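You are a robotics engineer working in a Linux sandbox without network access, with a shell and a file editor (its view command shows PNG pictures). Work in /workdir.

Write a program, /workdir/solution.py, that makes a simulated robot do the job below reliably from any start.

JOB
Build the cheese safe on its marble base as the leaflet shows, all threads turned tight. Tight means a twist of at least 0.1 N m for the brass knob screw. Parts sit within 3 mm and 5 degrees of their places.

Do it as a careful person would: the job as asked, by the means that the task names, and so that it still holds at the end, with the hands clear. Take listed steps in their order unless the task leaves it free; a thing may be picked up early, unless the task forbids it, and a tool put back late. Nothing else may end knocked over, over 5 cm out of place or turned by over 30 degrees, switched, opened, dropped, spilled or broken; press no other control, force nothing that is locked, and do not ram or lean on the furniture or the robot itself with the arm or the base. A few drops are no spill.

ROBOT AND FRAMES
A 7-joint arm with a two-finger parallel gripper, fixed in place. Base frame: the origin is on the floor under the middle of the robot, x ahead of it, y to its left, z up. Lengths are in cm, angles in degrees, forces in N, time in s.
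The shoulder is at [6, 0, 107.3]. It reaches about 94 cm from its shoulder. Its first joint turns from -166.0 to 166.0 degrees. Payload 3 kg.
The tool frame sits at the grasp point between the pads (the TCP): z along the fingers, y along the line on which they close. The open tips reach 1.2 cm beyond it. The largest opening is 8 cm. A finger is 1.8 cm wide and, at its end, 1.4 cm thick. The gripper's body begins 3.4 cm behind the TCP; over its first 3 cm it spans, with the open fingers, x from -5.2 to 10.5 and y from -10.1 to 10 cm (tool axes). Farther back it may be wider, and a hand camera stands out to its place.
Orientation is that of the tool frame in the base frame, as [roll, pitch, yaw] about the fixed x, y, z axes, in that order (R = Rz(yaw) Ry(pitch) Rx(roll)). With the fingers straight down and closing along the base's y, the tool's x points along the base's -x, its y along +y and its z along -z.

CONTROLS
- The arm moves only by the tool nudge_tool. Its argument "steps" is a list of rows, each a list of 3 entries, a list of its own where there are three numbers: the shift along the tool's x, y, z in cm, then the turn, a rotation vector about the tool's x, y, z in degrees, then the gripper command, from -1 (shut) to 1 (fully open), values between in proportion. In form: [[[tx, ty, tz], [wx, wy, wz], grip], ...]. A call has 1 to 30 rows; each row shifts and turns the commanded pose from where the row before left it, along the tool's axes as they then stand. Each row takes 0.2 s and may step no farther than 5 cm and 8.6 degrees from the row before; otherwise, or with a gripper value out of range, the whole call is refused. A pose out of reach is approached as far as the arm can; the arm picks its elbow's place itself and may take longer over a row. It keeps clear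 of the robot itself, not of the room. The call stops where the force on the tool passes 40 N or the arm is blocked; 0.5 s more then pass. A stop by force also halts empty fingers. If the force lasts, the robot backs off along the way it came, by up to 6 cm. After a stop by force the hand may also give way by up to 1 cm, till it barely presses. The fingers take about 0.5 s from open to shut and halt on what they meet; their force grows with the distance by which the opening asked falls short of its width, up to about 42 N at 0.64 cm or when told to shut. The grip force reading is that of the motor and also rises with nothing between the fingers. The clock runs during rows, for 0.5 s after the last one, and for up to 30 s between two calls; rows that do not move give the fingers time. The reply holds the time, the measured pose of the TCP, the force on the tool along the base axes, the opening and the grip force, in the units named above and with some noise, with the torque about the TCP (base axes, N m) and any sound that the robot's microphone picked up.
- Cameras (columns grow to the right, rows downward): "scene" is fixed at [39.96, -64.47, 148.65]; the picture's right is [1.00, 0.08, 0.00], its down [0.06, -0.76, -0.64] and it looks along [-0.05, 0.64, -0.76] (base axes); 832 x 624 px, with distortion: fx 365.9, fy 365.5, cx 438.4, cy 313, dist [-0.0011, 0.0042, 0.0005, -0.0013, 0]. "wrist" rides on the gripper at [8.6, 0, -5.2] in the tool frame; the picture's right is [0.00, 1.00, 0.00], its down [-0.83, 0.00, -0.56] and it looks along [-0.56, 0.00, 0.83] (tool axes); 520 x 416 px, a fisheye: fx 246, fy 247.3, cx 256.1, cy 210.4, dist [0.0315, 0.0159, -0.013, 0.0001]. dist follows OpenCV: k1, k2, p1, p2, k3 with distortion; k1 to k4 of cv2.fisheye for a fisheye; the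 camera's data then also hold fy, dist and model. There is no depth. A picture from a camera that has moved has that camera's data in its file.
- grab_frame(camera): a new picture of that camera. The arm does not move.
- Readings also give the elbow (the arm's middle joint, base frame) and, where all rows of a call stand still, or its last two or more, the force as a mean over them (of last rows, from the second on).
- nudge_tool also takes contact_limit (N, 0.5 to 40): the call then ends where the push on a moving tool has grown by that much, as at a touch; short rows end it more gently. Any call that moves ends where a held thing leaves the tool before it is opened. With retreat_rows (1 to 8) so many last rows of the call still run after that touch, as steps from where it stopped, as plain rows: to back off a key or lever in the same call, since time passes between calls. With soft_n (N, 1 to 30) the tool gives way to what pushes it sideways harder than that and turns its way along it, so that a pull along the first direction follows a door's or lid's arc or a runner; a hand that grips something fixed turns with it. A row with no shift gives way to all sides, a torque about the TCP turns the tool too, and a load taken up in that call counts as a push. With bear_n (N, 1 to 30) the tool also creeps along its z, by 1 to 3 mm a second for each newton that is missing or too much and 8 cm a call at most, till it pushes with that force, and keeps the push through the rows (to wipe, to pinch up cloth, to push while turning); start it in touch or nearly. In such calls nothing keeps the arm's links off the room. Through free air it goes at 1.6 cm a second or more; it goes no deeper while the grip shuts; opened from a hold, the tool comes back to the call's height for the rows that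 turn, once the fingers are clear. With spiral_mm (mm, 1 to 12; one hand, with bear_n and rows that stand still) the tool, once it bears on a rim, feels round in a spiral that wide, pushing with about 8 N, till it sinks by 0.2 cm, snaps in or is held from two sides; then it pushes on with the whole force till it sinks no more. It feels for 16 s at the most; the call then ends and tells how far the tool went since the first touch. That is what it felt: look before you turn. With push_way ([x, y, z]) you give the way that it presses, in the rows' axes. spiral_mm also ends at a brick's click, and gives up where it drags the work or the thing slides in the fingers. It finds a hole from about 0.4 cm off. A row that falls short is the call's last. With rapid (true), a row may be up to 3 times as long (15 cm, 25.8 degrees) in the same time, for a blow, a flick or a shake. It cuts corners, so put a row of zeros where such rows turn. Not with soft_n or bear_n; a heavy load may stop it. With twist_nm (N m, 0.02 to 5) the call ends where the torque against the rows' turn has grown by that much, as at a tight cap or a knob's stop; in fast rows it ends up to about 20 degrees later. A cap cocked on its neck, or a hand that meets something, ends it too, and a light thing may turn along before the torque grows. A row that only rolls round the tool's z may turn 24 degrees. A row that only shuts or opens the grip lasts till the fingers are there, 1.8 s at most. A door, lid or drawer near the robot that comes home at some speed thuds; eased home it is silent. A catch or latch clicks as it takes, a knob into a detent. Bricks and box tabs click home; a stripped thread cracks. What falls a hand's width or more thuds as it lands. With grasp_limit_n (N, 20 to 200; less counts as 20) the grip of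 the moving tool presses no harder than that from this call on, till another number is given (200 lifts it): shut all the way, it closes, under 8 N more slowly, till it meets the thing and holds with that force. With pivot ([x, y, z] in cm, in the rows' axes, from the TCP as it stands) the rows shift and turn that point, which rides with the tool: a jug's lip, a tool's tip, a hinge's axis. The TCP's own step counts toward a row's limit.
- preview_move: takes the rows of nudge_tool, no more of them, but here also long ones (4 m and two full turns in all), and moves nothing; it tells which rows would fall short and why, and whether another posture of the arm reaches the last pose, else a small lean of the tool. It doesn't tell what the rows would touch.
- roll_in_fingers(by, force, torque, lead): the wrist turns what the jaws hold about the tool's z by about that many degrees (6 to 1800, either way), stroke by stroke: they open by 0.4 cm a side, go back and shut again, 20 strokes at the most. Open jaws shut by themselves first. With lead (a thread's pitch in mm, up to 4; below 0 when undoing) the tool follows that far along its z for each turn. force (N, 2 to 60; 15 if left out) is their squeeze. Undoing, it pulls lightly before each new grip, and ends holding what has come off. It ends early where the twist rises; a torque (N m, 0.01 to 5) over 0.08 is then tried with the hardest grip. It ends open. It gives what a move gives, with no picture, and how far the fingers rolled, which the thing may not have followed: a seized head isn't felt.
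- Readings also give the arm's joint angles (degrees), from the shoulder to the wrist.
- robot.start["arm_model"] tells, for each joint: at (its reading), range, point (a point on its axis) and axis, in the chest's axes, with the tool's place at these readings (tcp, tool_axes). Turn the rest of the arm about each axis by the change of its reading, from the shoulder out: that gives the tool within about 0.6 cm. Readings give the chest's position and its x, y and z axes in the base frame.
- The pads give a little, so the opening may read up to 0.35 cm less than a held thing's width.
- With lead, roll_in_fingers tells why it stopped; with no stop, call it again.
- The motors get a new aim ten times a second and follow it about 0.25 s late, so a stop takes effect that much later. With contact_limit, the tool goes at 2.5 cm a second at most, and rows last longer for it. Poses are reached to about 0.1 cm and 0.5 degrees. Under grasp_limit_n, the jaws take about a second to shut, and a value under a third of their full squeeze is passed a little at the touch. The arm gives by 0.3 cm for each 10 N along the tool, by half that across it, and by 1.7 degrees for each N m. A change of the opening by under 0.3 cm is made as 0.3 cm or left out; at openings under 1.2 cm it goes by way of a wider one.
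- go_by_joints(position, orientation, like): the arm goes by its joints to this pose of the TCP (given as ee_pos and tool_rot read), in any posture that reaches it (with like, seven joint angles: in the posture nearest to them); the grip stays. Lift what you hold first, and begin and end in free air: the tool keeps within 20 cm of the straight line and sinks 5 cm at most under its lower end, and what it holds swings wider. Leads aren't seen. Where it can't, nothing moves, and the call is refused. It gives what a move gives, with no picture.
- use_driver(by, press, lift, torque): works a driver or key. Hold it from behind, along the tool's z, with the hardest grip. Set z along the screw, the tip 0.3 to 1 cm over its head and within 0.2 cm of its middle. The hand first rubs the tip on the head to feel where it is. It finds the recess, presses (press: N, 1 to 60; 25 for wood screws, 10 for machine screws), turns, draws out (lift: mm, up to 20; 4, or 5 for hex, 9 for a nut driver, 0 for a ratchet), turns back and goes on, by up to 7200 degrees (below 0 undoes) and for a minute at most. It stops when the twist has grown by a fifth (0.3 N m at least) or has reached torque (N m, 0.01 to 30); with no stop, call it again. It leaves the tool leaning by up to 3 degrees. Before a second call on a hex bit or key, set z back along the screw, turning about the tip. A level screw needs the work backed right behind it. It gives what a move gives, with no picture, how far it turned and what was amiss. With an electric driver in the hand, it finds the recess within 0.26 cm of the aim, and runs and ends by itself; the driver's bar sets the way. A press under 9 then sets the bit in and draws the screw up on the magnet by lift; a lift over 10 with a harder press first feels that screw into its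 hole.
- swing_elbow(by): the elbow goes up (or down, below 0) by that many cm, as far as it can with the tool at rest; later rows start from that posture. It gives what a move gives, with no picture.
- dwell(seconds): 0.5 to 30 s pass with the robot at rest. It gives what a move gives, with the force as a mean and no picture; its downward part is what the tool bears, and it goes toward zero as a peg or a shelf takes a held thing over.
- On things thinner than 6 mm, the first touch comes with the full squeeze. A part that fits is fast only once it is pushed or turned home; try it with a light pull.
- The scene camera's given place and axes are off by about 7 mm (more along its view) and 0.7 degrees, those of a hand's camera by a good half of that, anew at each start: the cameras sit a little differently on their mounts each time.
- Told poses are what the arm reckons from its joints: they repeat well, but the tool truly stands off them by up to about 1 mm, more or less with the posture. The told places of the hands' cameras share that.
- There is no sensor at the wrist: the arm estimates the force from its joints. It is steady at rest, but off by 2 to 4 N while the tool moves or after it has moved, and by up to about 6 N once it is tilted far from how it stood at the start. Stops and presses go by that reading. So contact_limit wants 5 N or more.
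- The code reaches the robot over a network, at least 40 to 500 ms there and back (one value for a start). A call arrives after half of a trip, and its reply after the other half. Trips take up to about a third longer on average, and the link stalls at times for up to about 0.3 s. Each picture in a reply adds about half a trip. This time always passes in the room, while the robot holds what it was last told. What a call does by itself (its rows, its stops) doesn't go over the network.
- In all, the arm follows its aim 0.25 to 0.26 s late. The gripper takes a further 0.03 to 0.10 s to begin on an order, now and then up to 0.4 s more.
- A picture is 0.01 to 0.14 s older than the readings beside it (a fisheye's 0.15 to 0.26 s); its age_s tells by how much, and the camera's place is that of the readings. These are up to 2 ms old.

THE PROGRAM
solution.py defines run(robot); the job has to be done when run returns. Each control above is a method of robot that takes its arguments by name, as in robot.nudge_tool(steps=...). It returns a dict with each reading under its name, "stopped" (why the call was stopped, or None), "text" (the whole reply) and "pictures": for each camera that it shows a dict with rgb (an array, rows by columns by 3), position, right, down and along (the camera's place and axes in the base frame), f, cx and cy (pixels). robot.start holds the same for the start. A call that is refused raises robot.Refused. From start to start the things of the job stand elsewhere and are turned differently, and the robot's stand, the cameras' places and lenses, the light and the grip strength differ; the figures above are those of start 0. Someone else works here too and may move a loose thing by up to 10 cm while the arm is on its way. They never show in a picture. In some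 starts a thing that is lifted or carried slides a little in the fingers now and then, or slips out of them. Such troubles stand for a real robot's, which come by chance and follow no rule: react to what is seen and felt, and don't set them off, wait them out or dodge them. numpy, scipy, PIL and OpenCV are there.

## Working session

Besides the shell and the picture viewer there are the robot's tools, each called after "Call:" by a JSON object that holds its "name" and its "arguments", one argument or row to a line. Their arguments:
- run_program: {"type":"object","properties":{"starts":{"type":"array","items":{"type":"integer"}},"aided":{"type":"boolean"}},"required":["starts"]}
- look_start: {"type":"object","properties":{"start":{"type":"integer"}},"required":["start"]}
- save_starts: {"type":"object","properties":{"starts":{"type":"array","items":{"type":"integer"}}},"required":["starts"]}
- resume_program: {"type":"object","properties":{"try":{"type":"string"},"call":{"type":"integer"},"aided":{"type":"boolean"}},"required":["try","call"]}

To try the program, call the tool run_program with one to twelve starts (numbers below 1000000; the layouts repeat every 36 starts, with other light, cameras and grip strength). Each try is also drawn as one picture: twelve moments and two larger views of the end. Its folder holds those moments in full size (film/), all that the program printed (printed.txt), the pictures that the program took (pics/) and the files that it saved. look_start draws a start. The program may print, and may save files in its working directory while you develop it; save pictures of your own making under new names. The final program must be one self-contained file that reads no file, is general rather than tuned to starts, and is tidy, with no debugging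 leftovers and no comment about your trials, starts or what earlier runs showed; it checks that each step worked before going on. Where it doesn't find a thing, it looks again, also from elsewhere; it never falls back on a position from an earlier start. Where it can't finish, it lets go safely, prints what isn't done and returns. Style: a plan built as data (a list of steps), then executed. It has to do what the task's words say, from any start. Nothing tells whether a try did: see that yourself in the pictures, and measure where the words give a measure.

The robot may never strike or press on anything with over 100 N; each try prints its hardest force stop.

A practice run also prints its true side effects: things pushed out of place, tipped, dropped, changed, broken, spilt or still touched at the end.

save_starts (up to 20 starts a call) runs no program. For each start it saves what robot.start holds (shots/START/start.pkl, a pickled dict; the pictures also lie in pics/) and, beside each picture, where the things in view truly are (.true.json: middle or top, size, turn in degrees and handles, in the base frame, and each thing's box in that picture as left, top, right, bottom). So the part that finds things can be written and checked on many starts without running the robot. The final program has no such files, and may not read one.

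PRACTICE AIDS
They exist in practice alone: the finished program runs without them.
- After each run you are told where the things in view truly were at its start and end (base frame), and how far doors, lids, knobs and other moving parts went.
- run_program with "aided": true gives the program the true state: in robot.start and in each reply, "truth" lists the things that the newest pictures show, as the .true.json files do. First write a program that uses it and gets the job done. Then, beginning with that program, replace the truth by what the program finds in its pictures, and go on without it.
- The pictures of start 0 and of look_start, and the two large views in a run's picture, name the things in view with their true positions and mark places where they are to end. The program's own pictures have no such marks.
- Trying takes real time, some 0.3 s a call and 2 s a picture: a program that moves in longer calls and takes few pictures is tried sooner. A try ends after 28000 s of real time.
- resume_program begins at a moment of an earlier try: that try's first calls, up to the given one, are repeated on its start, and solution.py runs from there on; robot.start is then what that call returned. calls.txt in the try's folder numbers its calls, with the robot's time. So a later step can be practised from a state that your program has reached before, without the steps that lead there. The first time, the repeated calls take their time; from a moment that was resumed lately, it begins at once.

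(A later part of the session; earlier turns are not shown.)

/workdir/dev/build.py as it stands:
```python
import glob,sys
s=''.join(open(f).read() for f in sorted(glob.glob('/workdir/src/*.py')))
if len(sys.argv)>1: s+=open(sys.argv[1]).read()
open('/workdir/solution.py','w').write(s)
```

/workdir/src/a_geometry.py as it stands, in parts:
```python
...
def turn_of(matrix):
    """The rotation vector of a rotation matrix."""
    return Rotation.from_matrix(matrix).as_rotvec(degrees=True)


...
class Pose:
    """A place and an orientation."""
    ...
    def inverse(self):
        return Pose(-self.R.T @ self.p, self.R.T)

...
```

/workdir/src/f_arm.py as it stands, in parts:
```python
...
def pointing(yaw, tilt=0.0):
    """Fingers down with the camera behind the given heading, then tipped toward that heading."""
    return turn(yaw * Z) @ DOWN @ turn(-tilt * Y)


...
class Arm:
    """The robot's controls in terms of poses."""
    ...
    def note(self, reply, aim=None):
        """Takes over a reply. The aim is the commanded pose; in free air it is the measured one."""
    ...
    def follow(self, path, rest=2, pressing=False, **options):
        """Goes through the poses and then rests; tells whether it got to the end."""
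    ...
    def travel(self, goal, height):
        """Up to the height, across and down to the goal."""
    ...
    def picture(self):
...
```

View /workdir/view/a.png

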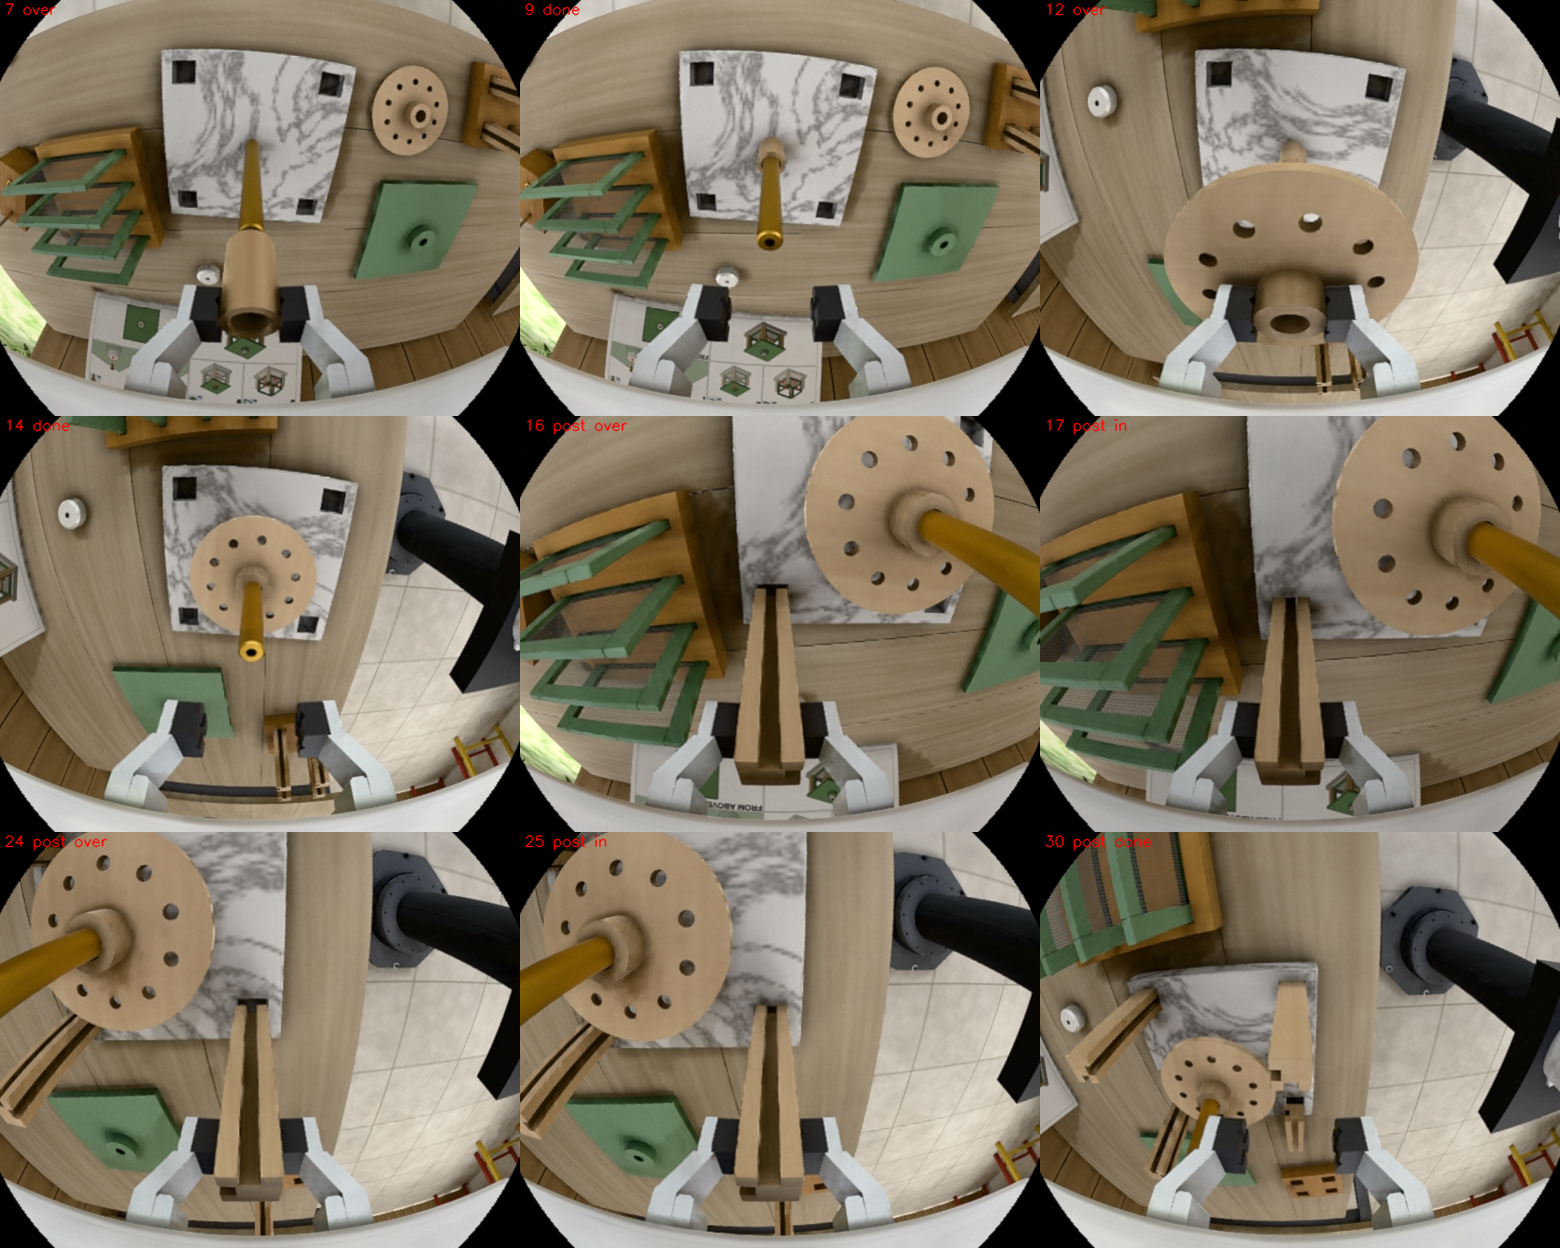

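```bash
cd /workdir; cat > dev/x2.py <<'E'
np.set_printoptions(suppress=True,precision=3,linewidth=170)
def trace(a): pass
def run(robot):
    arm=Arm(robot)
    arm.travel(Pose([50,10,102],pointing(35)),102)
    arm.follow([],rest=4); arm.picture(); T0=arm.tool
    def rows(tag,*r,**k):
        arm.note(robot.nudge_tool(steps=[[list(map(float,t)),list(map(float,w)),1] for t,w in r]+[[[0,0,0],[0,0,0],1]]*3,**k)); arm.picture()
        d=T0.inverse()@arm.tool; print(tag,d.p,turn_of(d.R))
    O=(0,0,0)
    for i in range(5): rows('x+.04',((.04,0,0),O))
    rows('x-.2',((-.2,0,0),O))
    for i in range(3): rows('wx+.2',(O,(.2,0,0)))
    rows('wx-.6',(O,(-.6,0,0)))
    for i in range(3): rows('hop',((0,0,-.4),O),((0,0,.4),O))
    for i in range(4): rows('man y 1deg 1.5cm',((0,0,-1.5),O),(O,O),(O,(1,0,0)),(O,O),((0,0,1.5),O),(O,O),(O,(-1,0,0)))
    for i in range(4): rows('man -y 1deg 1.5cm',((0,0,-1.5),O),(O,(-1,0,0)),((0,0,1.5),O),(O,(1,0,0)))
    for i in range(4): rows('soft x+.03',((.03,0,0),O),soft_n=20)
    for i in range(3): rows('pivot',(O,(0,.2,0)),pivot=[0,0,10])
E
python3 dev/build.py dev/x2.py
```

```text
(no output)
```

Call:
{"name": "run_program", "arguments": {
  "starts": [0]
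}}

```text
start 0: the program ran to its end; ended at 61 s after 60 calls; force stops 0; side effects: none; picture: runs/009_start0/film.png
truly, at the start (base frame, cm): marble base middle [62.0, -5.5, 82.1], turned -95.0 degrees; beech spacer sleeve middle [49.3, -22.2, 76.1], turned 12.0 degrees; round cheese shelf middle [57.6, 13.0, 75.1], turned -101.0 degrees; grooved post middle [50.9, 30.3, 80.8], turned -84.0 degrees; grooved post middle [51.6, 24.3, 80.8], turned -84.0 degrees; grooved post middle [57.5, 25.0, 80.8], turned -84.0 degrees; grooved post middle [56.8, 30.9, 80.8], turned -84.0 degrees; gauze panel middle [62.0, -25.8, 79.7], turned -90.0 degrees; gauze panel middle [66.0, -25.7, 79.7], turned -90.0 degrees; gauze panel middle [70.0, -25.7, 79.7], turned -90.0 degrees; gauze panel middle [74.0, -25.7, 79.7], turned -90.0 degrees; green safe roof middle [75.4, 20.2, 75.4], turned 2.0 degrees; white china knob middle [82.7, -12.4, 75.0], turned 5.0 degrees; brass knob screw middle [63.7, -38.8, 78.0], turned -125.0 degrees; post holder middle [54.2, 27.6, 75.1], turned -84.0 degrees
truly, at the end (base frame, cm): marble base middle [62.0, -5.5, 82.1], turned -95.0 degrees; beech spacer sleeve middle [49.3, -22.2, 76.1], turned 12.0 degrees; round cheese shelf middle [57.6, 13.0, 75.1], turned -101.0 degrees; grooved post middle [50.9, 30.3, 80.8], turned -84.0 degrees; grooved post middle [51.6, 24.3, 80.8], turned -84.0 degrees; grooved post middle [57.5, 25.0, 80.8], turned -84.0 degrees; grooved post middle [56.8, 30.9, 80.8], turned -84.0 degrees; gauze panel middle [62.0, -25.8, 79.7], turned -90.0 degrees; gauze panel middle [66.0, -25.7, 79.7], turned -90.0 degrees; gauze panel middle [70.0, -25.7, 79.7], turned -90.0 degrees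; gauze panel middle [74.0, -25.7, 79.7], turned -90.0 degrees; green safe roof middle [75.4, 20.2, 75.4], turned 2.0 degrees; white china knob middle [82.7, -12.4, 75.0], turned 5.0 degrees; brass knob screw middle [63.7, -38.8, 78.0], turned -125.0 degrees; post holder middle [54.2, 27.6, 75.1], turned -84.0 degrees
x+.04 [0. 0. 0.] [-0.     0.     0.002]
x+.04 [0.059 0.054 0.   ] [ 0.01  -0.023 -0.023]
x+.04 [ 0.149 -0.054  0.   ] [-0.009 -0.038 -0.021]
x+.04 [ 0.149 -0.054  0.01 ] [-0.011 -0.034 -0.02 ]
x+.04 [ 0.219  0.02  -0.049] [-0.018 -0.014 -0.018]
x-.2 [-0.01 -0.02 -0.02] [ 0.001 -0.024 -0.018]
wx+.2 [-0.01 -0.02 -0.02] [-0.    -0.019 -0.015]
wx+.2 [-0.016 -0.012 -0.02 ] [0.435 0.25  0.009]
wx+.2 [-0.008 -0.006 -0.03 ] [ 0.681 -0.203 -0.014]
wx-.6 [-0.01 -0.02 -0.03] [-0.009 -0.033 -0.026]
hop [-0.011 -0.02  -0.   ] [-0.01  -0.022 -0.022]
hop [ 0.006 -0.008 -0.   ] [-0.01  -0.029 -0.019]
hop [ 0.014 -0.002 -0.04 ] [-0.011 -0.027 -0.02 ]
man y 1deg 1.5cm [-0.029 -0.045 -0.02 ] [-0.005 -0.041  0.012]
man y 1deg 1.5cm [-0.015 -0.048 -0.01 ] [ 0.006 -0.08   0.037]
man y 1deg 1.5cm [ 0.014 -0.088 -0.04 ] [-0.004 -0.065  0.074]
man y 1deg 1.5cm [-0.015 -0.134 -0.03 ] [-0.004 -0.054  0.112]
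man -y 1deg 1.5cm [-0.028 -0.081 -0.   ] [-0.016 -0.115  0.114]
man -y 1deg 1.5cm [ 0.01  -0.066 -0.04 ] [ 0.038 -0.149  0.034]
man -y 1deg 1.5cm [-0.006  0.008  0.01 ] [-0.006 -0.022  0.026]
man -y 1deg 1.5cm [0.005 0.028 0.03 ] [ 0.143 -0.173  0.044]
soft x+.03 [0.005 0.028 0.03 ] [ 0.145 -0.172  0.045]
soft x+.03 [0.005 0.028 0.03 ] [ 0.146 -0.171  0.044]
soft x+.03 [ 0.157 -0.048  0.03 ] [ 0.142 -0.164  0.043]
soft x+.03 [ 0.157 -0.048  0.03 ] [ 0.139 -0.17   0.043]
pivot [ 0.058 -0.082  0.03 ] [-0.122  0.267  0.047]
pivot [ 0.058 -0.082  0.01 ] [-0.12   0.261  0.046]
pivot [ 0.052 -0.073 -0.   ] [-0.12   0.263  0.046]
```

```bash
cd /workdir && ls && wc -l src/*.py dev/*.py && cat src/a_geometry.py src/b_shapes.py src/c_parts.py
```

```text
dev
pics
runs
shots
solution.py
src
start0
view
   96 src/a_geometry.py
  112 src/b_shapes.py
   96 src/c_parts.py
  154 src/d_vision.py
  183 src/f_arm.py
    4 dev/build.py
   31 dev/geo.py
   38 dev/lib.py
   35 dev/m1.py
   10 dev/m2.py
   51 dev/m3.py
    7 dev/m4.py
   10 dev/mont.py
   11 dev/tile.py
    7 dev/truth.py
   58 dev/x1.py
   19 dev/x2.py
  922 total
"""Builds the cheese safe on its marble base.

Parts are found in the wrist camera's pictures and measured by fitting their edges. The camera's
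mount is calibrated on the base first. Lengths are in cm, angles in degrees, forces in N.
"""
import cv2
import numpy as np
from scipy.spatial.transform import Rotation

# ---------------------------------------------------------------------------------- geometry

X, Y, Z = np.eye(3)


def turn(vector):
    """The rotation matrix of a rotation vector."""
    return Rotation.from_rotvec(np.asarray(vector, float), degrees=True).as_matrix()


def turn_of(matrix):
    """The rotation vector of a rotation matrix."""
    return Rotation.from_matrix(matrix).as_rotvec(degrees=True)


def unit(v):
    v = np.asarray(v, float)
    return v / (np.linalg.norm(v, axis=-1, keepdims=True) + 1e-12)


def norm(v):
    return float(np.linalg.norm(v))


def wrap(angle, period=360.0):
    return (angle + period / 2) % period - period / 2


def heading(v):
    return float(np.degrees(np.arctan2(v[1], v[0])))


def toward(angle):
    return turn(angle * Z) @ X


def angle_between(a, b):
    return float(np.degrees(np.arctan2(norm(np.cross(a, b)), np.dot(a, b))))


def swing(a, b):
    """The smallest rotation that takes direction a to direction b."""
    return turn(unit(np.cross(a, b)) * angle_between(a, b))


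class Pose:
    """A place and an orientation."""

    def __init__(self, p=(0, 0, 0), R=None):
        self.p = np.array(p, float)
        self.R = np.eye(3) if R is None else np.array(R, float)

    @staticmethod
    def upright(p, yaw=0.0):
        return Pose(p, turn(yaw * Z))

    def __matmul__(self, other):
        return Pose(self.p + self.R @ other.p, self.R @ other.R)

    def __call__(self, points):
        return np.asarray(points, float) @ self.R.T + self.p

    def inverse(self):
        return Pose(-self.R.T @ self.p, self.R.T)

    def shifted(self, by):
        return Pose(self.p + by, self.R)

    def raised(self, by):
        return self.shifted(by * Z)

    def varied(self, x):
        """Shifted by x[:3] and turned by x[3:], both in its own axes."""
        return self @ Pose(x[:3], turn(x[3:6]))

    def gap(self, other):
        """The distance and the angle to another pose."""
        return norm(self.p - other.p), norm(turn_of(self.R.T @ other.R))

    @property
    def yaw(self):
        return heading(self.R[:, 0])

    @property
    def lean(self):
        return angle_between(self.R[:, 2], Z)


# ------------------------------------------------------------------------------------ shapes

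# What tells an edge's inside from its outside, as weights on the picture's red, green and blue.
ANY, DARK, GREEN, WHITE, BLUE = np.array([[0, 0, 0], [-0.58, -0.58, -0.58], [-1.6, 1.6, 0],
                                          [-0.2, 0.2, 1.0], [-1.0, -0.2, 1.2]])


class Shape:
    """A part as points on its edges and as convex solids that hide what lies behind them."""

    def __init__(self):
        self.rows = np.zeros((0, 12))   # point, tangent, inward direction, contrast
        self.walls = []                 # round walls: their outlines depend on the viewpoint
        self.solids = []                # each as (plane normals, plane offsets)
        self.cloud = np.zeros((0, 3))   # points all over its surface, for keeping clear of it

    def add(self, points, tangents, inward, contrast):
        columns = np.broadcast_arrays(points, tangents, inward, contrast)
        self.rows = np.vstack([self.rows, np.hstack(columns)])
        return self

    def line(self, a, b, step, inward=Z, contrast=ANY):
        a, b = np.array(a, float), np.array(b, float)
        n = max(1, round(norm(b - a) / step))
        share = (np.arange(n)[:, None] + 1.0) / (n + 1)
        return self.add(a + share * (b - a), unit(b - a), inward, contrast)

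    def outline(self, corners, z, step, contrast=ANY):
        """A level polygon, given anticlockwise."""
        points = np.array([(x, y, z) for x, y in corners])
        for a, b in zip(points, np.roll(points, -1, 0)):
            self.line(a, b, step, np.cross(Z, unit(b - a)), contrast)
        return self

    def ring(self, radius, z, count, contrast=ANY, centre=(0, 0)):
        angles = 2 * np.pi * (np.arange(count) + 0.5) / count
        out = np.c_[np.cos(angles), np.sin(angles), np.zeros(count)]
        return self.add(radius * out + (*centre, z), np.cross(Z, out), -out, contrast)

    def block(self, low, high):
        self.solids.append((np.vstack([np.eye(3), -np.eye(3)]), np.r_[high, -np.array(low)]))
        ticks = [np.linspace(a, b, min(int((b - a) / 1.5) + 2, 14)) for a, b in zip(low, high)]
        grid = np.stack(np.meshgrid(*ticks), -1).reshape(-1, 3)
        self.cloud = np.vstack([self.cloud, grid[((grid == low) | (grid == high)).any(1)]])
        return self

    def drum(self, radius, low, high):
        normals = np.array([toward(a) for a in range(0, 360, 18)] + [Z, -Z])
        self.solids.append((normals, np.r_[np.full(20, radius * 0.985), high, -low]))
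        rim = radius * normals[:20:1 if radius > 2 else 2]
        self.cloud = np.vstack([self.cloud] + [rim + z * Z for z in np.linspace(
            low, high, int((high - low) / 1.5) + 2)])
        return self

    def include(self, other, pose):
        """Takes in another shape; its round walls count only where they share this one's axis."""
        rows = other.rows
        self.add(pose(rows[:, :3]), rows[:, 3:6] @ pose.R.T, rows[:, 6:9] @ pose.R.T, rows[:, 9:])
        if norm(pose.p[:2]) < 0.2 and pose.lean < 3:
            self.walls += [(z + pose.p[2], *rest) for z, *rest in other.walls]
        self.solids += [(n @ pose.R.T, d + n @ pose.R.T @ pose.p) for n, d in other.solids]
        self.cloud = np.vstack([self.cloud, pose(other.cloud)])
        return self

    def wall(self, profile, step, contrast=ANY):
        """The outline of a round wall through the (height, radius) pairs of the profile."""
        heights, radii = np.array(profile, float).T
        z = np.arange(heights[0] + step / 2, heights[-1], step)
        radius = np.interp(z, heights, radii)
        slope = (np.interp(z + 0.02, heights, radii) - np.interp(z - 0.02, heights, radii)) / 0.04
        self.walls.append((z, radius, slope, contrast))
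        return self

    def prism(self, corners, low, high, step, contrast=ANY, upright_step=None):
        self.outline(corners, high, step, contrast)
        self.outline(corners, low, step, contrast)
        for x, y in corners:
            self.line((x, y, low), (x, y, high), upright_step or step, -unit([x, y, 0]))
        return self

    def edges(self, eye):
        """The edge rows as seen from a point in the shape's own frame."""
        rows = [self.rows]
        distance, facing = max(np.hypot(eye[0], eye[1]), 1e-6), unit(eye * (1, 1, 0))
        for z, radius, slope, contrast in self.walls:
            cos = (radius + slope * (eye[2] - z)) / distance
            keep = np.abs(cos) < 0.9
            cos, sin = cos[keep, None], np.sqrt(1 - cos[keep, None] ** 2)
            for side in (1, -1):
                out = cos * facing + side * sin * np.cross(Z, facing)
                rows.append(np.hstack([out * radius[keep, None] + z[keep, None] * Z,
                                       unit(Z + slope[keep, None] * out), -out,
                                       np.broadcast_to(contrast, out.shape)]))
        return np.vstack(rows)

    def hides(self, eye, points, margin):
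        """Which points lie behind the solids, grown by the margin; all in the shape's frame."""
        hidden = np.zeros(len(points), bool)
        for normals, offsets in self.solids:
            room = offsets + margin - normals @ eye
            rate = (points - eye) @ normals.T
            at = room / np.where(np.abs(rate) < 1e-9, 1e-9, rate)
            enters = np.where(rate < -1e-9, at, 0).max(1)
            leaves = np.where(rate >= -1e-9, at, 1).min(1)
            hidden |= enters < np.minimum(leaves, 1)
        return hidden


def rectangle(length, width, x=0.0, y=0.0):
    return [(x + i * length / 2, y + j * width / 2) for i, j in ((1, 1), (-1, 1), (-1, -1), (1, -1))]


# ------------------------------------------------------------------------------------- parts
# Each part's frame has its origin at the middle of its foot.

SLAB, ROD_TOP, SOCKET, SOCKET_FLOOR = 2.2, 16.15, 7.0, 0.6
SLEEVE_HIGH, SHELF_HIGH, POST_HIGH, PANEL_HIGH = 4.2, 2.2, 12.0, 9.9
ROOF_PLATE, ROOF_HIGH, KNOB_HIGH, SCREW_HIGH, BLOCK_HIGH = 1.2, 2.8, 2.0, 1.7, 4.5
PANEL_LONG, BAR = 12.9, 1.4
CORNERS = rectangle(2 * SOCKET, 2 * SOCKET)


def base_shape():
    shape = Shape().outline(rectangle(18.38, 18.38), SLAB, 0.6, WHITE)
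    for x, y in CORNERS:
        shape.outline(rectangle(2.26, 2.26, x, y), SLAB, 0.3, DARK)
    shape.wall([(SLAB + 2, 0.67), (ROD_TOP - 0.3, 0.67)], 0.5)
    return shape.block((-9.2, -9.2, 0), (9.2, 9.2, SLAB)).drum(0.68, SLAB, ROD_TOP)


def sleeve_shape():
    shape = Shape().ring(0.74, SLEEVE_HIGH - 0.1, 24, DARK).ring(1.2, SLEEVE_HIGH, 24)
    shape.ring(1.2, 0, 24).wall([(0, 1.2), (SLEEVE_HIGH, 1.2)], 0.3)
    return shape.drum(1.2, 0, SLEEVE_HIGH - 0.1)


def shelf_shape():
    shape = Shape().ring(5.4, 0.6, 60).ring(1.4, SHELF_HIGH, 24).ring(0.73, SHELF_HIGH, 20, DARK)
    return shape.drum(5.4, 0, 0.6).drum(1.4, 0.6, SHELF_HIGH)


def post_shape():
    """Its grooves face along x and y."""
    a, g, d = 1.1, 0.36, 0.5
    section = [(a, a), (g, a), (g, d), (-g, d), (-g, a), (-a, a), (-a, -a), (a, -a),
               (a, -g), (d, -g), (d, g), (a, g)]
    shape = Shape().outline(section, POST_HIGH, 0.2).outline(section, 0, 0.25)
    for x, y in section:
        if max(abs(x), abs(y)) == a:
            shape.line((x, y, 0), (x, y, POST_HIGH), 0.7, -unit([x, y, 0]))
    for low, high in (((-a, -a), (d, d)), ((-a, -a), (a, -g)), ((-a, -a), (-g, a)), ((g, g), (a, a))):
        shape.block((*low, 0), (*high, POST_HIGH))
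    return shape


def panel_shape():
    """It is long along x and thin along y."""
    shape, a, t = Shape(), PANEL_LONG / 2, 0.3
    for y in (t, -t):
        for inset, sign in ((0, 1), (BAR, -1)):
            corners = np.array([(x, y, z + PANEL_HIGH / 2) for x, z in
                                rectangle(PANEL_LONG - 2 * inset, PANEL_HIGH - 2 * inset)])
            for p, q in zip(corners, np.roll(corners, -1, 0)):
                shape.line(p, q, 0.45, sign * np.cross(-Y, unit(q - p)))
    for x in (a, -a):
        for z in (0, PANEL_HIGH):
            shape.line((x, -t, z), (x, t, z), 0.2, -unit([x, 0, 0]))
    for (x0, z0), (x1, z1) in (((-a, 0), (a, BAR)), ((-a, PANEL_HIGH - BAR), (a, PANEL_HIGH)),
                               ((-a, 0), (BAR - a, PANEL_HIGH)), ((a - BAR, 0), (a, PANEL_HIGH))):
        shape.block((x0, -t, z0), (x1, t, z1))
    return shape


def roof_shape():
    shape = Shape().outline(rectangle(18, 18), ROOF_PLATE, 0.6)
    shape.ring(2.2, ROOF_HIGH, 32).ring(0.75, ROOF_HIGH, 24, DARK)
    return shape.block((-9, -9, 0), (9, 9, ROOF_PLATE)).drum(2.2, ROOF_PLATE, ROOF_HIGH)


def knob_shape():
    shape = Shape().ring(0.3, KNOB_HIGH, 16, DARK).ring(1.7, KNOB_HIGH - 0.3, 36, WHITE)
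    shape.wall([(0, 1.7), (KNOB_HIGH - 0.3, 1.7)], 0.3, WHITE)
    return shape.drum(1.7, 0, KNOB_HIGH - 0.3).drum(1.4, 0, KNOB_HIGH)


def screw_shape():
    shape = Shape().ring(0.5, SCREW_HIGH - 0.1, 20)
    return shape.drum(0.5, SCREW_HIGH - 0.4, SCREW_HIGH - 0.1)


def holder_shape(length, width, height):
    shape = Shape().outline(rectangle(length, width), height, 0.4)
    return shape.block((-length / 2, -width / 2, 0), (length / 2, width / 2, height))


def driver_shape():
    shape = Shape().wall([(4.5, 0.27), (10, 0.27)], 0.4)
    shape.wall([(10.6, 1.2), (12.4, 1.2), (14, 1.45), (17, 1.55), (19, 1.5), (20, 1.1)], 0.3)
    return shape.drum(0.27, 0, 10.2).drum(1.2, 10.2, 14).drum(1.45, 14, 20.5)


SHAPES = {"base": base_shape(), "sleeve": sleeve_shape(), "shelf": shelf_shape(),
          "post": post_shape(), "panel": panel_shape(), "roof": roof_shape(), "knob": knob_shape(),
          "screw": screw_shape(), "stand": holder_shape(11, 11, 2.2),
          "rack": holder_shape(15, 16, 2.6), "block": holder_shape(6, 11, BLOCK_HIGH),
          "driver": driver_shape()}
```

```bash
cd /workdir && cat src/d_vision.py src/f_arm.py
```

```text
# ------------------------------------------------------------------------------------ vision

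def hand_shape(opening):
    """The fingers and the palm in the tool's frame, as far as they block the wrist camera."""
    hand, inner = Shape().block((-30, -30, -30), (2.6, 30, -3.3)), opening / 2
    for side in (1, -1):
        for half, near, far, low, high in ((1.0, 0.0, 1.5, -1.2, 1.25), (1.15, 0.5, 2.4, -2.2, -0.3),
                                           (1.3, 0.2, 3.0, -4.0, -1.6)):
            ys = sorted((side * (inner + near), side * (inner + far)))
            hand.block((-half, ys[0], low), (half, ys[1], high))
    return hand


def told_camera(picture):
    axes = np.array([picture[name] for name in ("right", "down", "along")], float).T
    return Pose(picture["position"], Rotation.from_matrix(axes).as_matrix())


class View:
    """A wrist picture with the tool's pose and the camera's mount on the tool."""

    def __init__(self, picture, tool, opening, mount):
        self.image = picture["rgb"].astype(np.float32)
        self.smooth = cv2.GaussianBlur(self.image, (0, 0), 0.7)
        self.focal = np.array([picture["f"], picture["fy"]])
        self.centre = np.array([picture["cx"], picture["cy"]])
        self.distortion = np.r_[1, picture["dist"]][::-1]
        self.tool, self.hand = tool, hand_shape(opening)
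        self.blockers = []              # (shape, pose) of known things that may be in the way
        self.camera = tool @ mount

    def project(self, points, camera=None):
        q = (camera or self.camera).inverse()(points)
        radius = np.hypot(q[..., 0], q[..., 1]) + 1e-12
        angle = np.arctan2(radius, q[..., 2])
        scale = angle * np.polyval(self.distortion, np.minimum(angle, 1.6) ** 2) / radius
        return q[..., :2] * scale[..., None] * self.focal + self.centre

    def shows(self, points, border=5):
        """Which points lie in the picture and are not behind the hand."""
        uv = self.project(points)
        height, width = self.image.shape[:2]
        inside = (uv > border).all(-1) & (uv < (width - 1 - border, height - 1 - border)).all(-1)
        inside &= np.linalg.norm(uv - (width / 2, height / 2), axis=-1) < width / 2 - 3 - border
        to_tool = self.tool.inverse()
        return inside & ~self.hand.hides(to_tool(self.camera.p), to_tool(points), 0.12)

    def sample(self, uv, image=None):
        uv = np.asarray(uv, np.float32)
        return cv2.remap(self.smooth if image is None else image, uv[..., 0], uv[..., 1],
                         cv2.INTER_CUBIC, borderMode=cv2.BORDER_REPLICATE)

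    def sight(self, shape, pose):
        """The edges of a shape that this view should show: points, normals in the picture, contrasts."""
        eye = pose.inverse()(self.camera.p)
        rows = shape.edges(eye)
        rows = rows[~shape.hides(eye, rows[:, :3], -0.03)]
        points = pose(rows[:, :3])
        keep = self.shows(points)
        for other, place in self.blockers:
            back = place.inverse()
            keep &= ~other.hides(back(self.camera.p), back(points), 0.1)
        rows, points = rows[keep], points[keep]
        uv = self.project(points)
        along = self.project(points + 0.02 * rows[:, 3:6] @ pose.R.T) - uv
        inward = self.project(points + 0.02 * rows[:, 6:9] @ pose.R.T) - uv
        normals = unit(along)[:, ::-1] * (1, -1)
        normals *= np.where((normals * inward).sum(1) < 0, -1, 1)[:, None]
        return rows[:, :3], uv, normals, rows[:, 9:]

    def profiles(self, uv, normals, contrasts, reach):
        """How strongly an edge shows at each half pixel along each normal, from -reach to reach."""
        offsets = np.arange(-reach - 0.5, reach + 0.75, 0.5)
        line = uv[:, None] + offsets[None, :, None] * normals[:, None]
        side = normals[:, None, ::-1] * (1, -1)
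        colours = sum(self.sample(line + s * side) for s in (-1.2, 0, 1.2)) / 3
        slope = colours[:, 2:] - colours[:, :-2]
        grey = slope.mean(-1, keepdims=True)
        plain = np.sqrt(3 * grey[..., 0] ** 2 + 4 * ((slope - grey) ** 2).sum(-1))
        signed = np.maximum((slope * contrasts[:, None]).sum(-1), 0)
        return offsets[1:-1], np.where(contrasts.any(1)[:, None], signed, plain)

    def match(self, uv, normals, contrasts, reach):
        """The best edge along each normal: its offset in pixels and its strength."""
        offsets, strength = self.profiles(uv, normals, contrasts, reach + 0.5)
        left, middle, right = strength[:, :-2], strength[:, 1:-1], strength[:, 2:]
        peaks = np.where((middle >= left) & (middle > right), middle, 0)
        best = (np.sqrt(peaks) * np.exp(-0.5 * (offsets[1:-1] / reach) ** 2)).argmax(1)
        i = np.arange(len(uv))
        a, b, c = left[i, best], middle[i, best], right[i, best]
        fine = np.clip(0.5 * (a - c) / np.minimum(a - 2 * b + c, -1e-6), -0.5, 0.5)
        return offsets[1:-1][best] + 0.5 * fine, peaks[i, best]


class Fit:
    """The outcome of an edge fit."""

    def __init__(self, x, errors, strengths):
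        self.x, self.count = x, len(errors)
        self.agreeing = (np.abs(errors) < 0.8) & (strengths > 2.5)
        self.quality = float(self.agreeing.mean()) if self.count else 0.0
        self.pose = None


def fit_edges(sightings, spread, reaches, start=None):
    """Fits parameters x, whose prior is zero with the given spread, to the edges in the pictures.

    Each sighting is (view, shape, place); place(x) gives the shape's pose and the camera's.
    """
    spread = np.array(spread, float)
    free = np.flatnonzero(spread > 0)
    x = np.zeros(len(spread)) if start is None else np.array(start, float)
    errors = strengths = np.zeros(0)
    for reach in reaches:
        found = []
        for view, shape, place in sightings:
            pose, view.camera = place(x)
            points, uv, normals, contrasts = view.sight(shape, pose)
            if len(points):
                offsets, strength = view.match(uv, normals, contrasts, reach)
                found.append((view, place, points, normals, (uv * normals).sum(1) + offsets, strength))
        if not found:
            return Fit(x, np.zeros(0), np.zeros(0))

        def residuals(x):
            parts = []
            for view, place, points, normals, aims, _ in found:
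                pose, camera = place(x)
                parts.append((view.project(pose(points), camera) * normals).sum(1) - aims)
            return np.concatenate(parts)

        strengths = np.concatenate([entry[-1] for entry in found])
        errors = residuals(x)
        slopes = np.array([residuals(x + 1e-3 * np.eye(len(x))[i]) - errors for i in free]).T / 1e-3
        trust = strengths ** 2 / (strengths ** 2 + 36)
        prior, step = spread[free] ** -2, np.zeros(len(free))
        for scale in np.geomspace(reach, max(0.35, reach / 5), 6):
            weights = trust / (1 + ((errors + slopes @ step) / scale) ** 2) ** 2
            step = -np.linalg.solve(slopes.T @ (slopes * weights[:, None]) + np.diag(prior),
                                    slopes.T @ (weights * errors) + prior * x[free])
        x[free] += step
        errors = errors + slopes @ step
    return Fit(x, errors, strengths)


def fit_pose(views, shape, pose, spread, reaches=(4, 3, 2, 1.5, 1.5), pivot=(0, 0, 0)):
    """Refines a shape's pose; the spread says how far it may shift and turn about its pivot."""
    before, after = pose @ Pose(pivot), Pose(-np.array(pivot, float))
    fit = fit_edges([(view, shape, lambda x, view=view: (before.varied(x) @ after, view.camera))
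                     for view in views], spread, reaches)
    fit.pose = before.varied(fit.x) @ after
    return fit


# --------------------------------------------------------------------------------------- arm

SHOULDER = np.array([6.0, 0.0, 107.3])
ARM_SPAN, HAND_LONG, WRIST_OFFSET = 71.9, 20.7, 8.8
DOWN = np.diag([-1.0, 1.0, -1.0])
OPEN = 8.0
HAND_BOXES = np.array([[(-2.7, -10.4, -10), (2.7, 10.4, -3.4)],      # palm
                       [(-5.3, -2.6, -9), (11.0, 2.6, -3.5)],        # camera and its counterpart
                       [(-5.2, -10.6, -26), (5.2, 10.6, -9.5)]])     # flange and wrist


class Trouble(Exception):
    """A step did not go as planned."""


def azimuth(p):
    return heading(p - SHOULDER)


def radius(p):
    return norm((p - SHOULDER)[:2])


def pointing(yaw, tilt=0.0):
    """Fingers down with the camera behind the given heading, then tipped toward that heading."""
    return turn(yaw * Z) @ DOWN @ turn(-tilt * Y)


def hand_yaw(R):
    return heading(-(swing(R[:, 2], -Z) @ R)[:, 0])


def wrist_of(tool):
    """Where the wrist joint sits for a pose of the tool."""
    along = tool.R[:, 2]
    back = tool.p - HAND_LONG * along
    out = back - SHOULDER
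    return back - WRIST_OFFSET * unit(out - along * (out @ along))


def spare_reach(tool):
    return ARM_SPAN - norm(wrist_of(tool) - SHOULDER)


def wrist_roll(tool):
    """The hand's heading relative to the arm, unwrapped about the middle of the last joint's range."""
    return wrap(hand_yaw(tool.R) - azimuth(tool.p) - 45) + 45


def spare_roll(tool):
    return 164 - abs(wrist_roll(tool) - 45)


def within_reach(tool, spare=1.2):
    """The pose, drawn toward the robot as far as the arm's length asks."""
    for _ in range(3):
        lack = max(0.0, spare - spare_reach(tool))
        tool = tool.shifted(-lack * toward(azimuth(tool.p)))
    return tool


def clearance(tool, opening, cloud):
    """How far the hand and the forearm stay from the points."""
    cloud = cloud[np.abs(cloud[:, :2] - tool.p[:2]).max(1) < 40]
    if not len(cloud):
        return 40.0
    local, inner = tool.inverse()(cloud), opening / 2
    fingers = [[(-half, a, low), (half, b, high)]
               for half, thick, low, high in ((0.9, 1.4, -1.2, 1.2), (1.1, 2.7, -3.4, -1.2))
               for a, b in ((inner, inner + thick), (-inner - thick, -inner))]
    least = 40.0
    for low, high in np.concatenate([HAND_BOXES, fingers]):
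        beyond = np.maximum(low - local, local - high)
        gaps = np.linalg.norm(np.maximum(beyond, 0), axis=1) + np.minimum(beyond.max(1), 0)
        least = min(least, gaps.min())
    wrist = wrist_of(tool)
    to_elbow = unit(SHOULDER + 22 * Z - wrist)
    share = np.clip((cloud - wrist) @ to_elbow, 0, 25)
    return min(least, np.linalg.norm(cloud - wrist - share[:, None] * to_elbow, axis=1).min() - 9)


def eased(length, pace, first, last):
    """Shares of a way, in steps that grow from first to pace and shrink again to last."""
    rising, falling = [], []
    while sum(rising) + sum(falling) < length or not falling:
        up, down = min(pace, first * 1.8 ** len(rising)), min(pace, last * 1.8 ** len(falling))
        if down <= up or not falling:
            falling.append(down)
        else:
            rising.append(up)
    steps = np.array(rising + falling[::-1])
    return np.cumsum(steps) / steps.sum()


def straight(start, end, pace=3.5, first=0.7, last=0.3, spin=None):
    """Poses along a straight way; spin is the change of heading where it isn't the short way round."""
    tip = turn_of(swing(start.R[:, 2], end.R[:, 2]))
    if spin is None:
        spin = wrap(hand_yaw(end.R) - hand_yaw(start.R))
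    length = max(norm(end.p - start.p), (abs(spin) + norm(tip)) * pace / 7.5)
    poses = []
    for share in eased(length, pace, min(first, pace), min(last, pace)):
        along = turn(share * tip) @ start.R[:, 2]
        R = swing(-Z, along) @ pointing(hand_yaw(start.R) + share * spin)
        poses.append(Pose(start.p + share * (end.p - start.p), R))
    return poses


class Arm:
    """The robot's controls in terms of poses."""

    def __init__(self, robot):
        self.robot = robot
        self.note(robot.start)
        self.opening = OPEN
        self.told_mount = self.mount = self.tool.inverse() @ told_camera(robot.start["pictures"]["wrist"])

    def note(self, reply, aim=None):
        """Takes over a reply. The aim is the commanded pose; in free air it is the measured one."""
        self.reply = reply
        self.tool = Pose(reply["ee_pos"],
                         Rotation.from_euler("xyz", reply["tool_rot"], degrees=True).as_matrix())
        self.width, self.stopped = reply["width"], reply["stopped"]
        self.force = np.array(reply.get("mean force", reply["wrist_force"]), float)
        self.aim = self.tool if aim is None or self.stopped else aim
        trace(self)

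    def follow(self, path, rest=2, pressing=False, **options):
        """Goes through the poses and then rests; tells whether it got to the end."""
        poses = [self.aim] + list(path)
        poses += [poses[-1]] * rest
        for i in range(0, len(poses) - 1, 30):
            steps = [a.inverse() @ b for a, b in zip(poses[i:], poses[i + 1:i + 31])]
            rows = [[s.p.tolist(), turn_of(s.R).tolist(), self.opening / 4 - 1] for s in steps]
            self.note(self.robot.nudge_tool(steps=rows, **options), poses[-1] if pressing else None)
            if self.stopped:
                return False
        return True

    def move(self, goal, pace=3.0):
        """A straight move that expects to meet nothing."""
        if not self.follow(straight(self.aim, goal, pace)):
            raise Trouble(f"the arm was stopped ({self.stopped})")

    def feel(self, goal, limit=6.0, pace=0.2):
        """A slow straight move that ends at a touch; tells whether it got to the goal."""
        return self.follow(straight(self.aim, goal, pace), contact_limit=limit)

    def travel(self, goal, height):
        """Up to the height, across and down to the goal."""
        start = self.aim
        over_start, over_goal = (within_reach(pose.raised(max(0.0, height - pose.p[2])))
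                                 for pose in (start, goal))
        turned = wrap(wrist_roll(start) + self.reply["joint angles"][6]) - self.reply["joint angles"][6]
        spin = wrist_roll(goal) + azimuth(goal.p) - turned - azimuth(start.p)
        path = straight(start, over_start, last=1.5) if over_start.gap(start)[0] > 0.1 else []
        path += straight(over_start, over_goal, 4.0, spin=spin)
        path += straight(over_goal, goal, first=1.5) if over_goal.gap(goal)[0] > 0.1 else []
        if not self.follow(path):
            raise Trouble(f"the arm was stopped ({self.stopped})")
        distance, angle = self.tool.gap(goal)
        if distance > 0.08 or angle > 0.3:
            self.align(goal)

    def align(self, goal, hop=0.35):
        """Settles exactly on a nearby pose, by way of a hop since the arm ignores tiny steps."""
        above = goal.raised(hop)
        if not self.follow(straight(self.aim, above, 2.0) + [above, goal], rest=3):
            raise Trouble(f"the arm was stopped ({self.stopped})")

    def grip(self, opening):
        self.opening = float(np.clip(opening, 0, OPEN))
        self.follow([], rest=3, pressing=True)

    def picture(self):
        picture = self.robot.grab_frame(camera="wrist")["pictures"]["wrist"]
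        tool = Pose(self.tool.p, told_camera(picture).R @ self.told_mount.R.T)
        if self.aim is self.tool:
            self.aim = tool
        self.tool = tool
        return View(picture, tool, self.width, self.mount)
```

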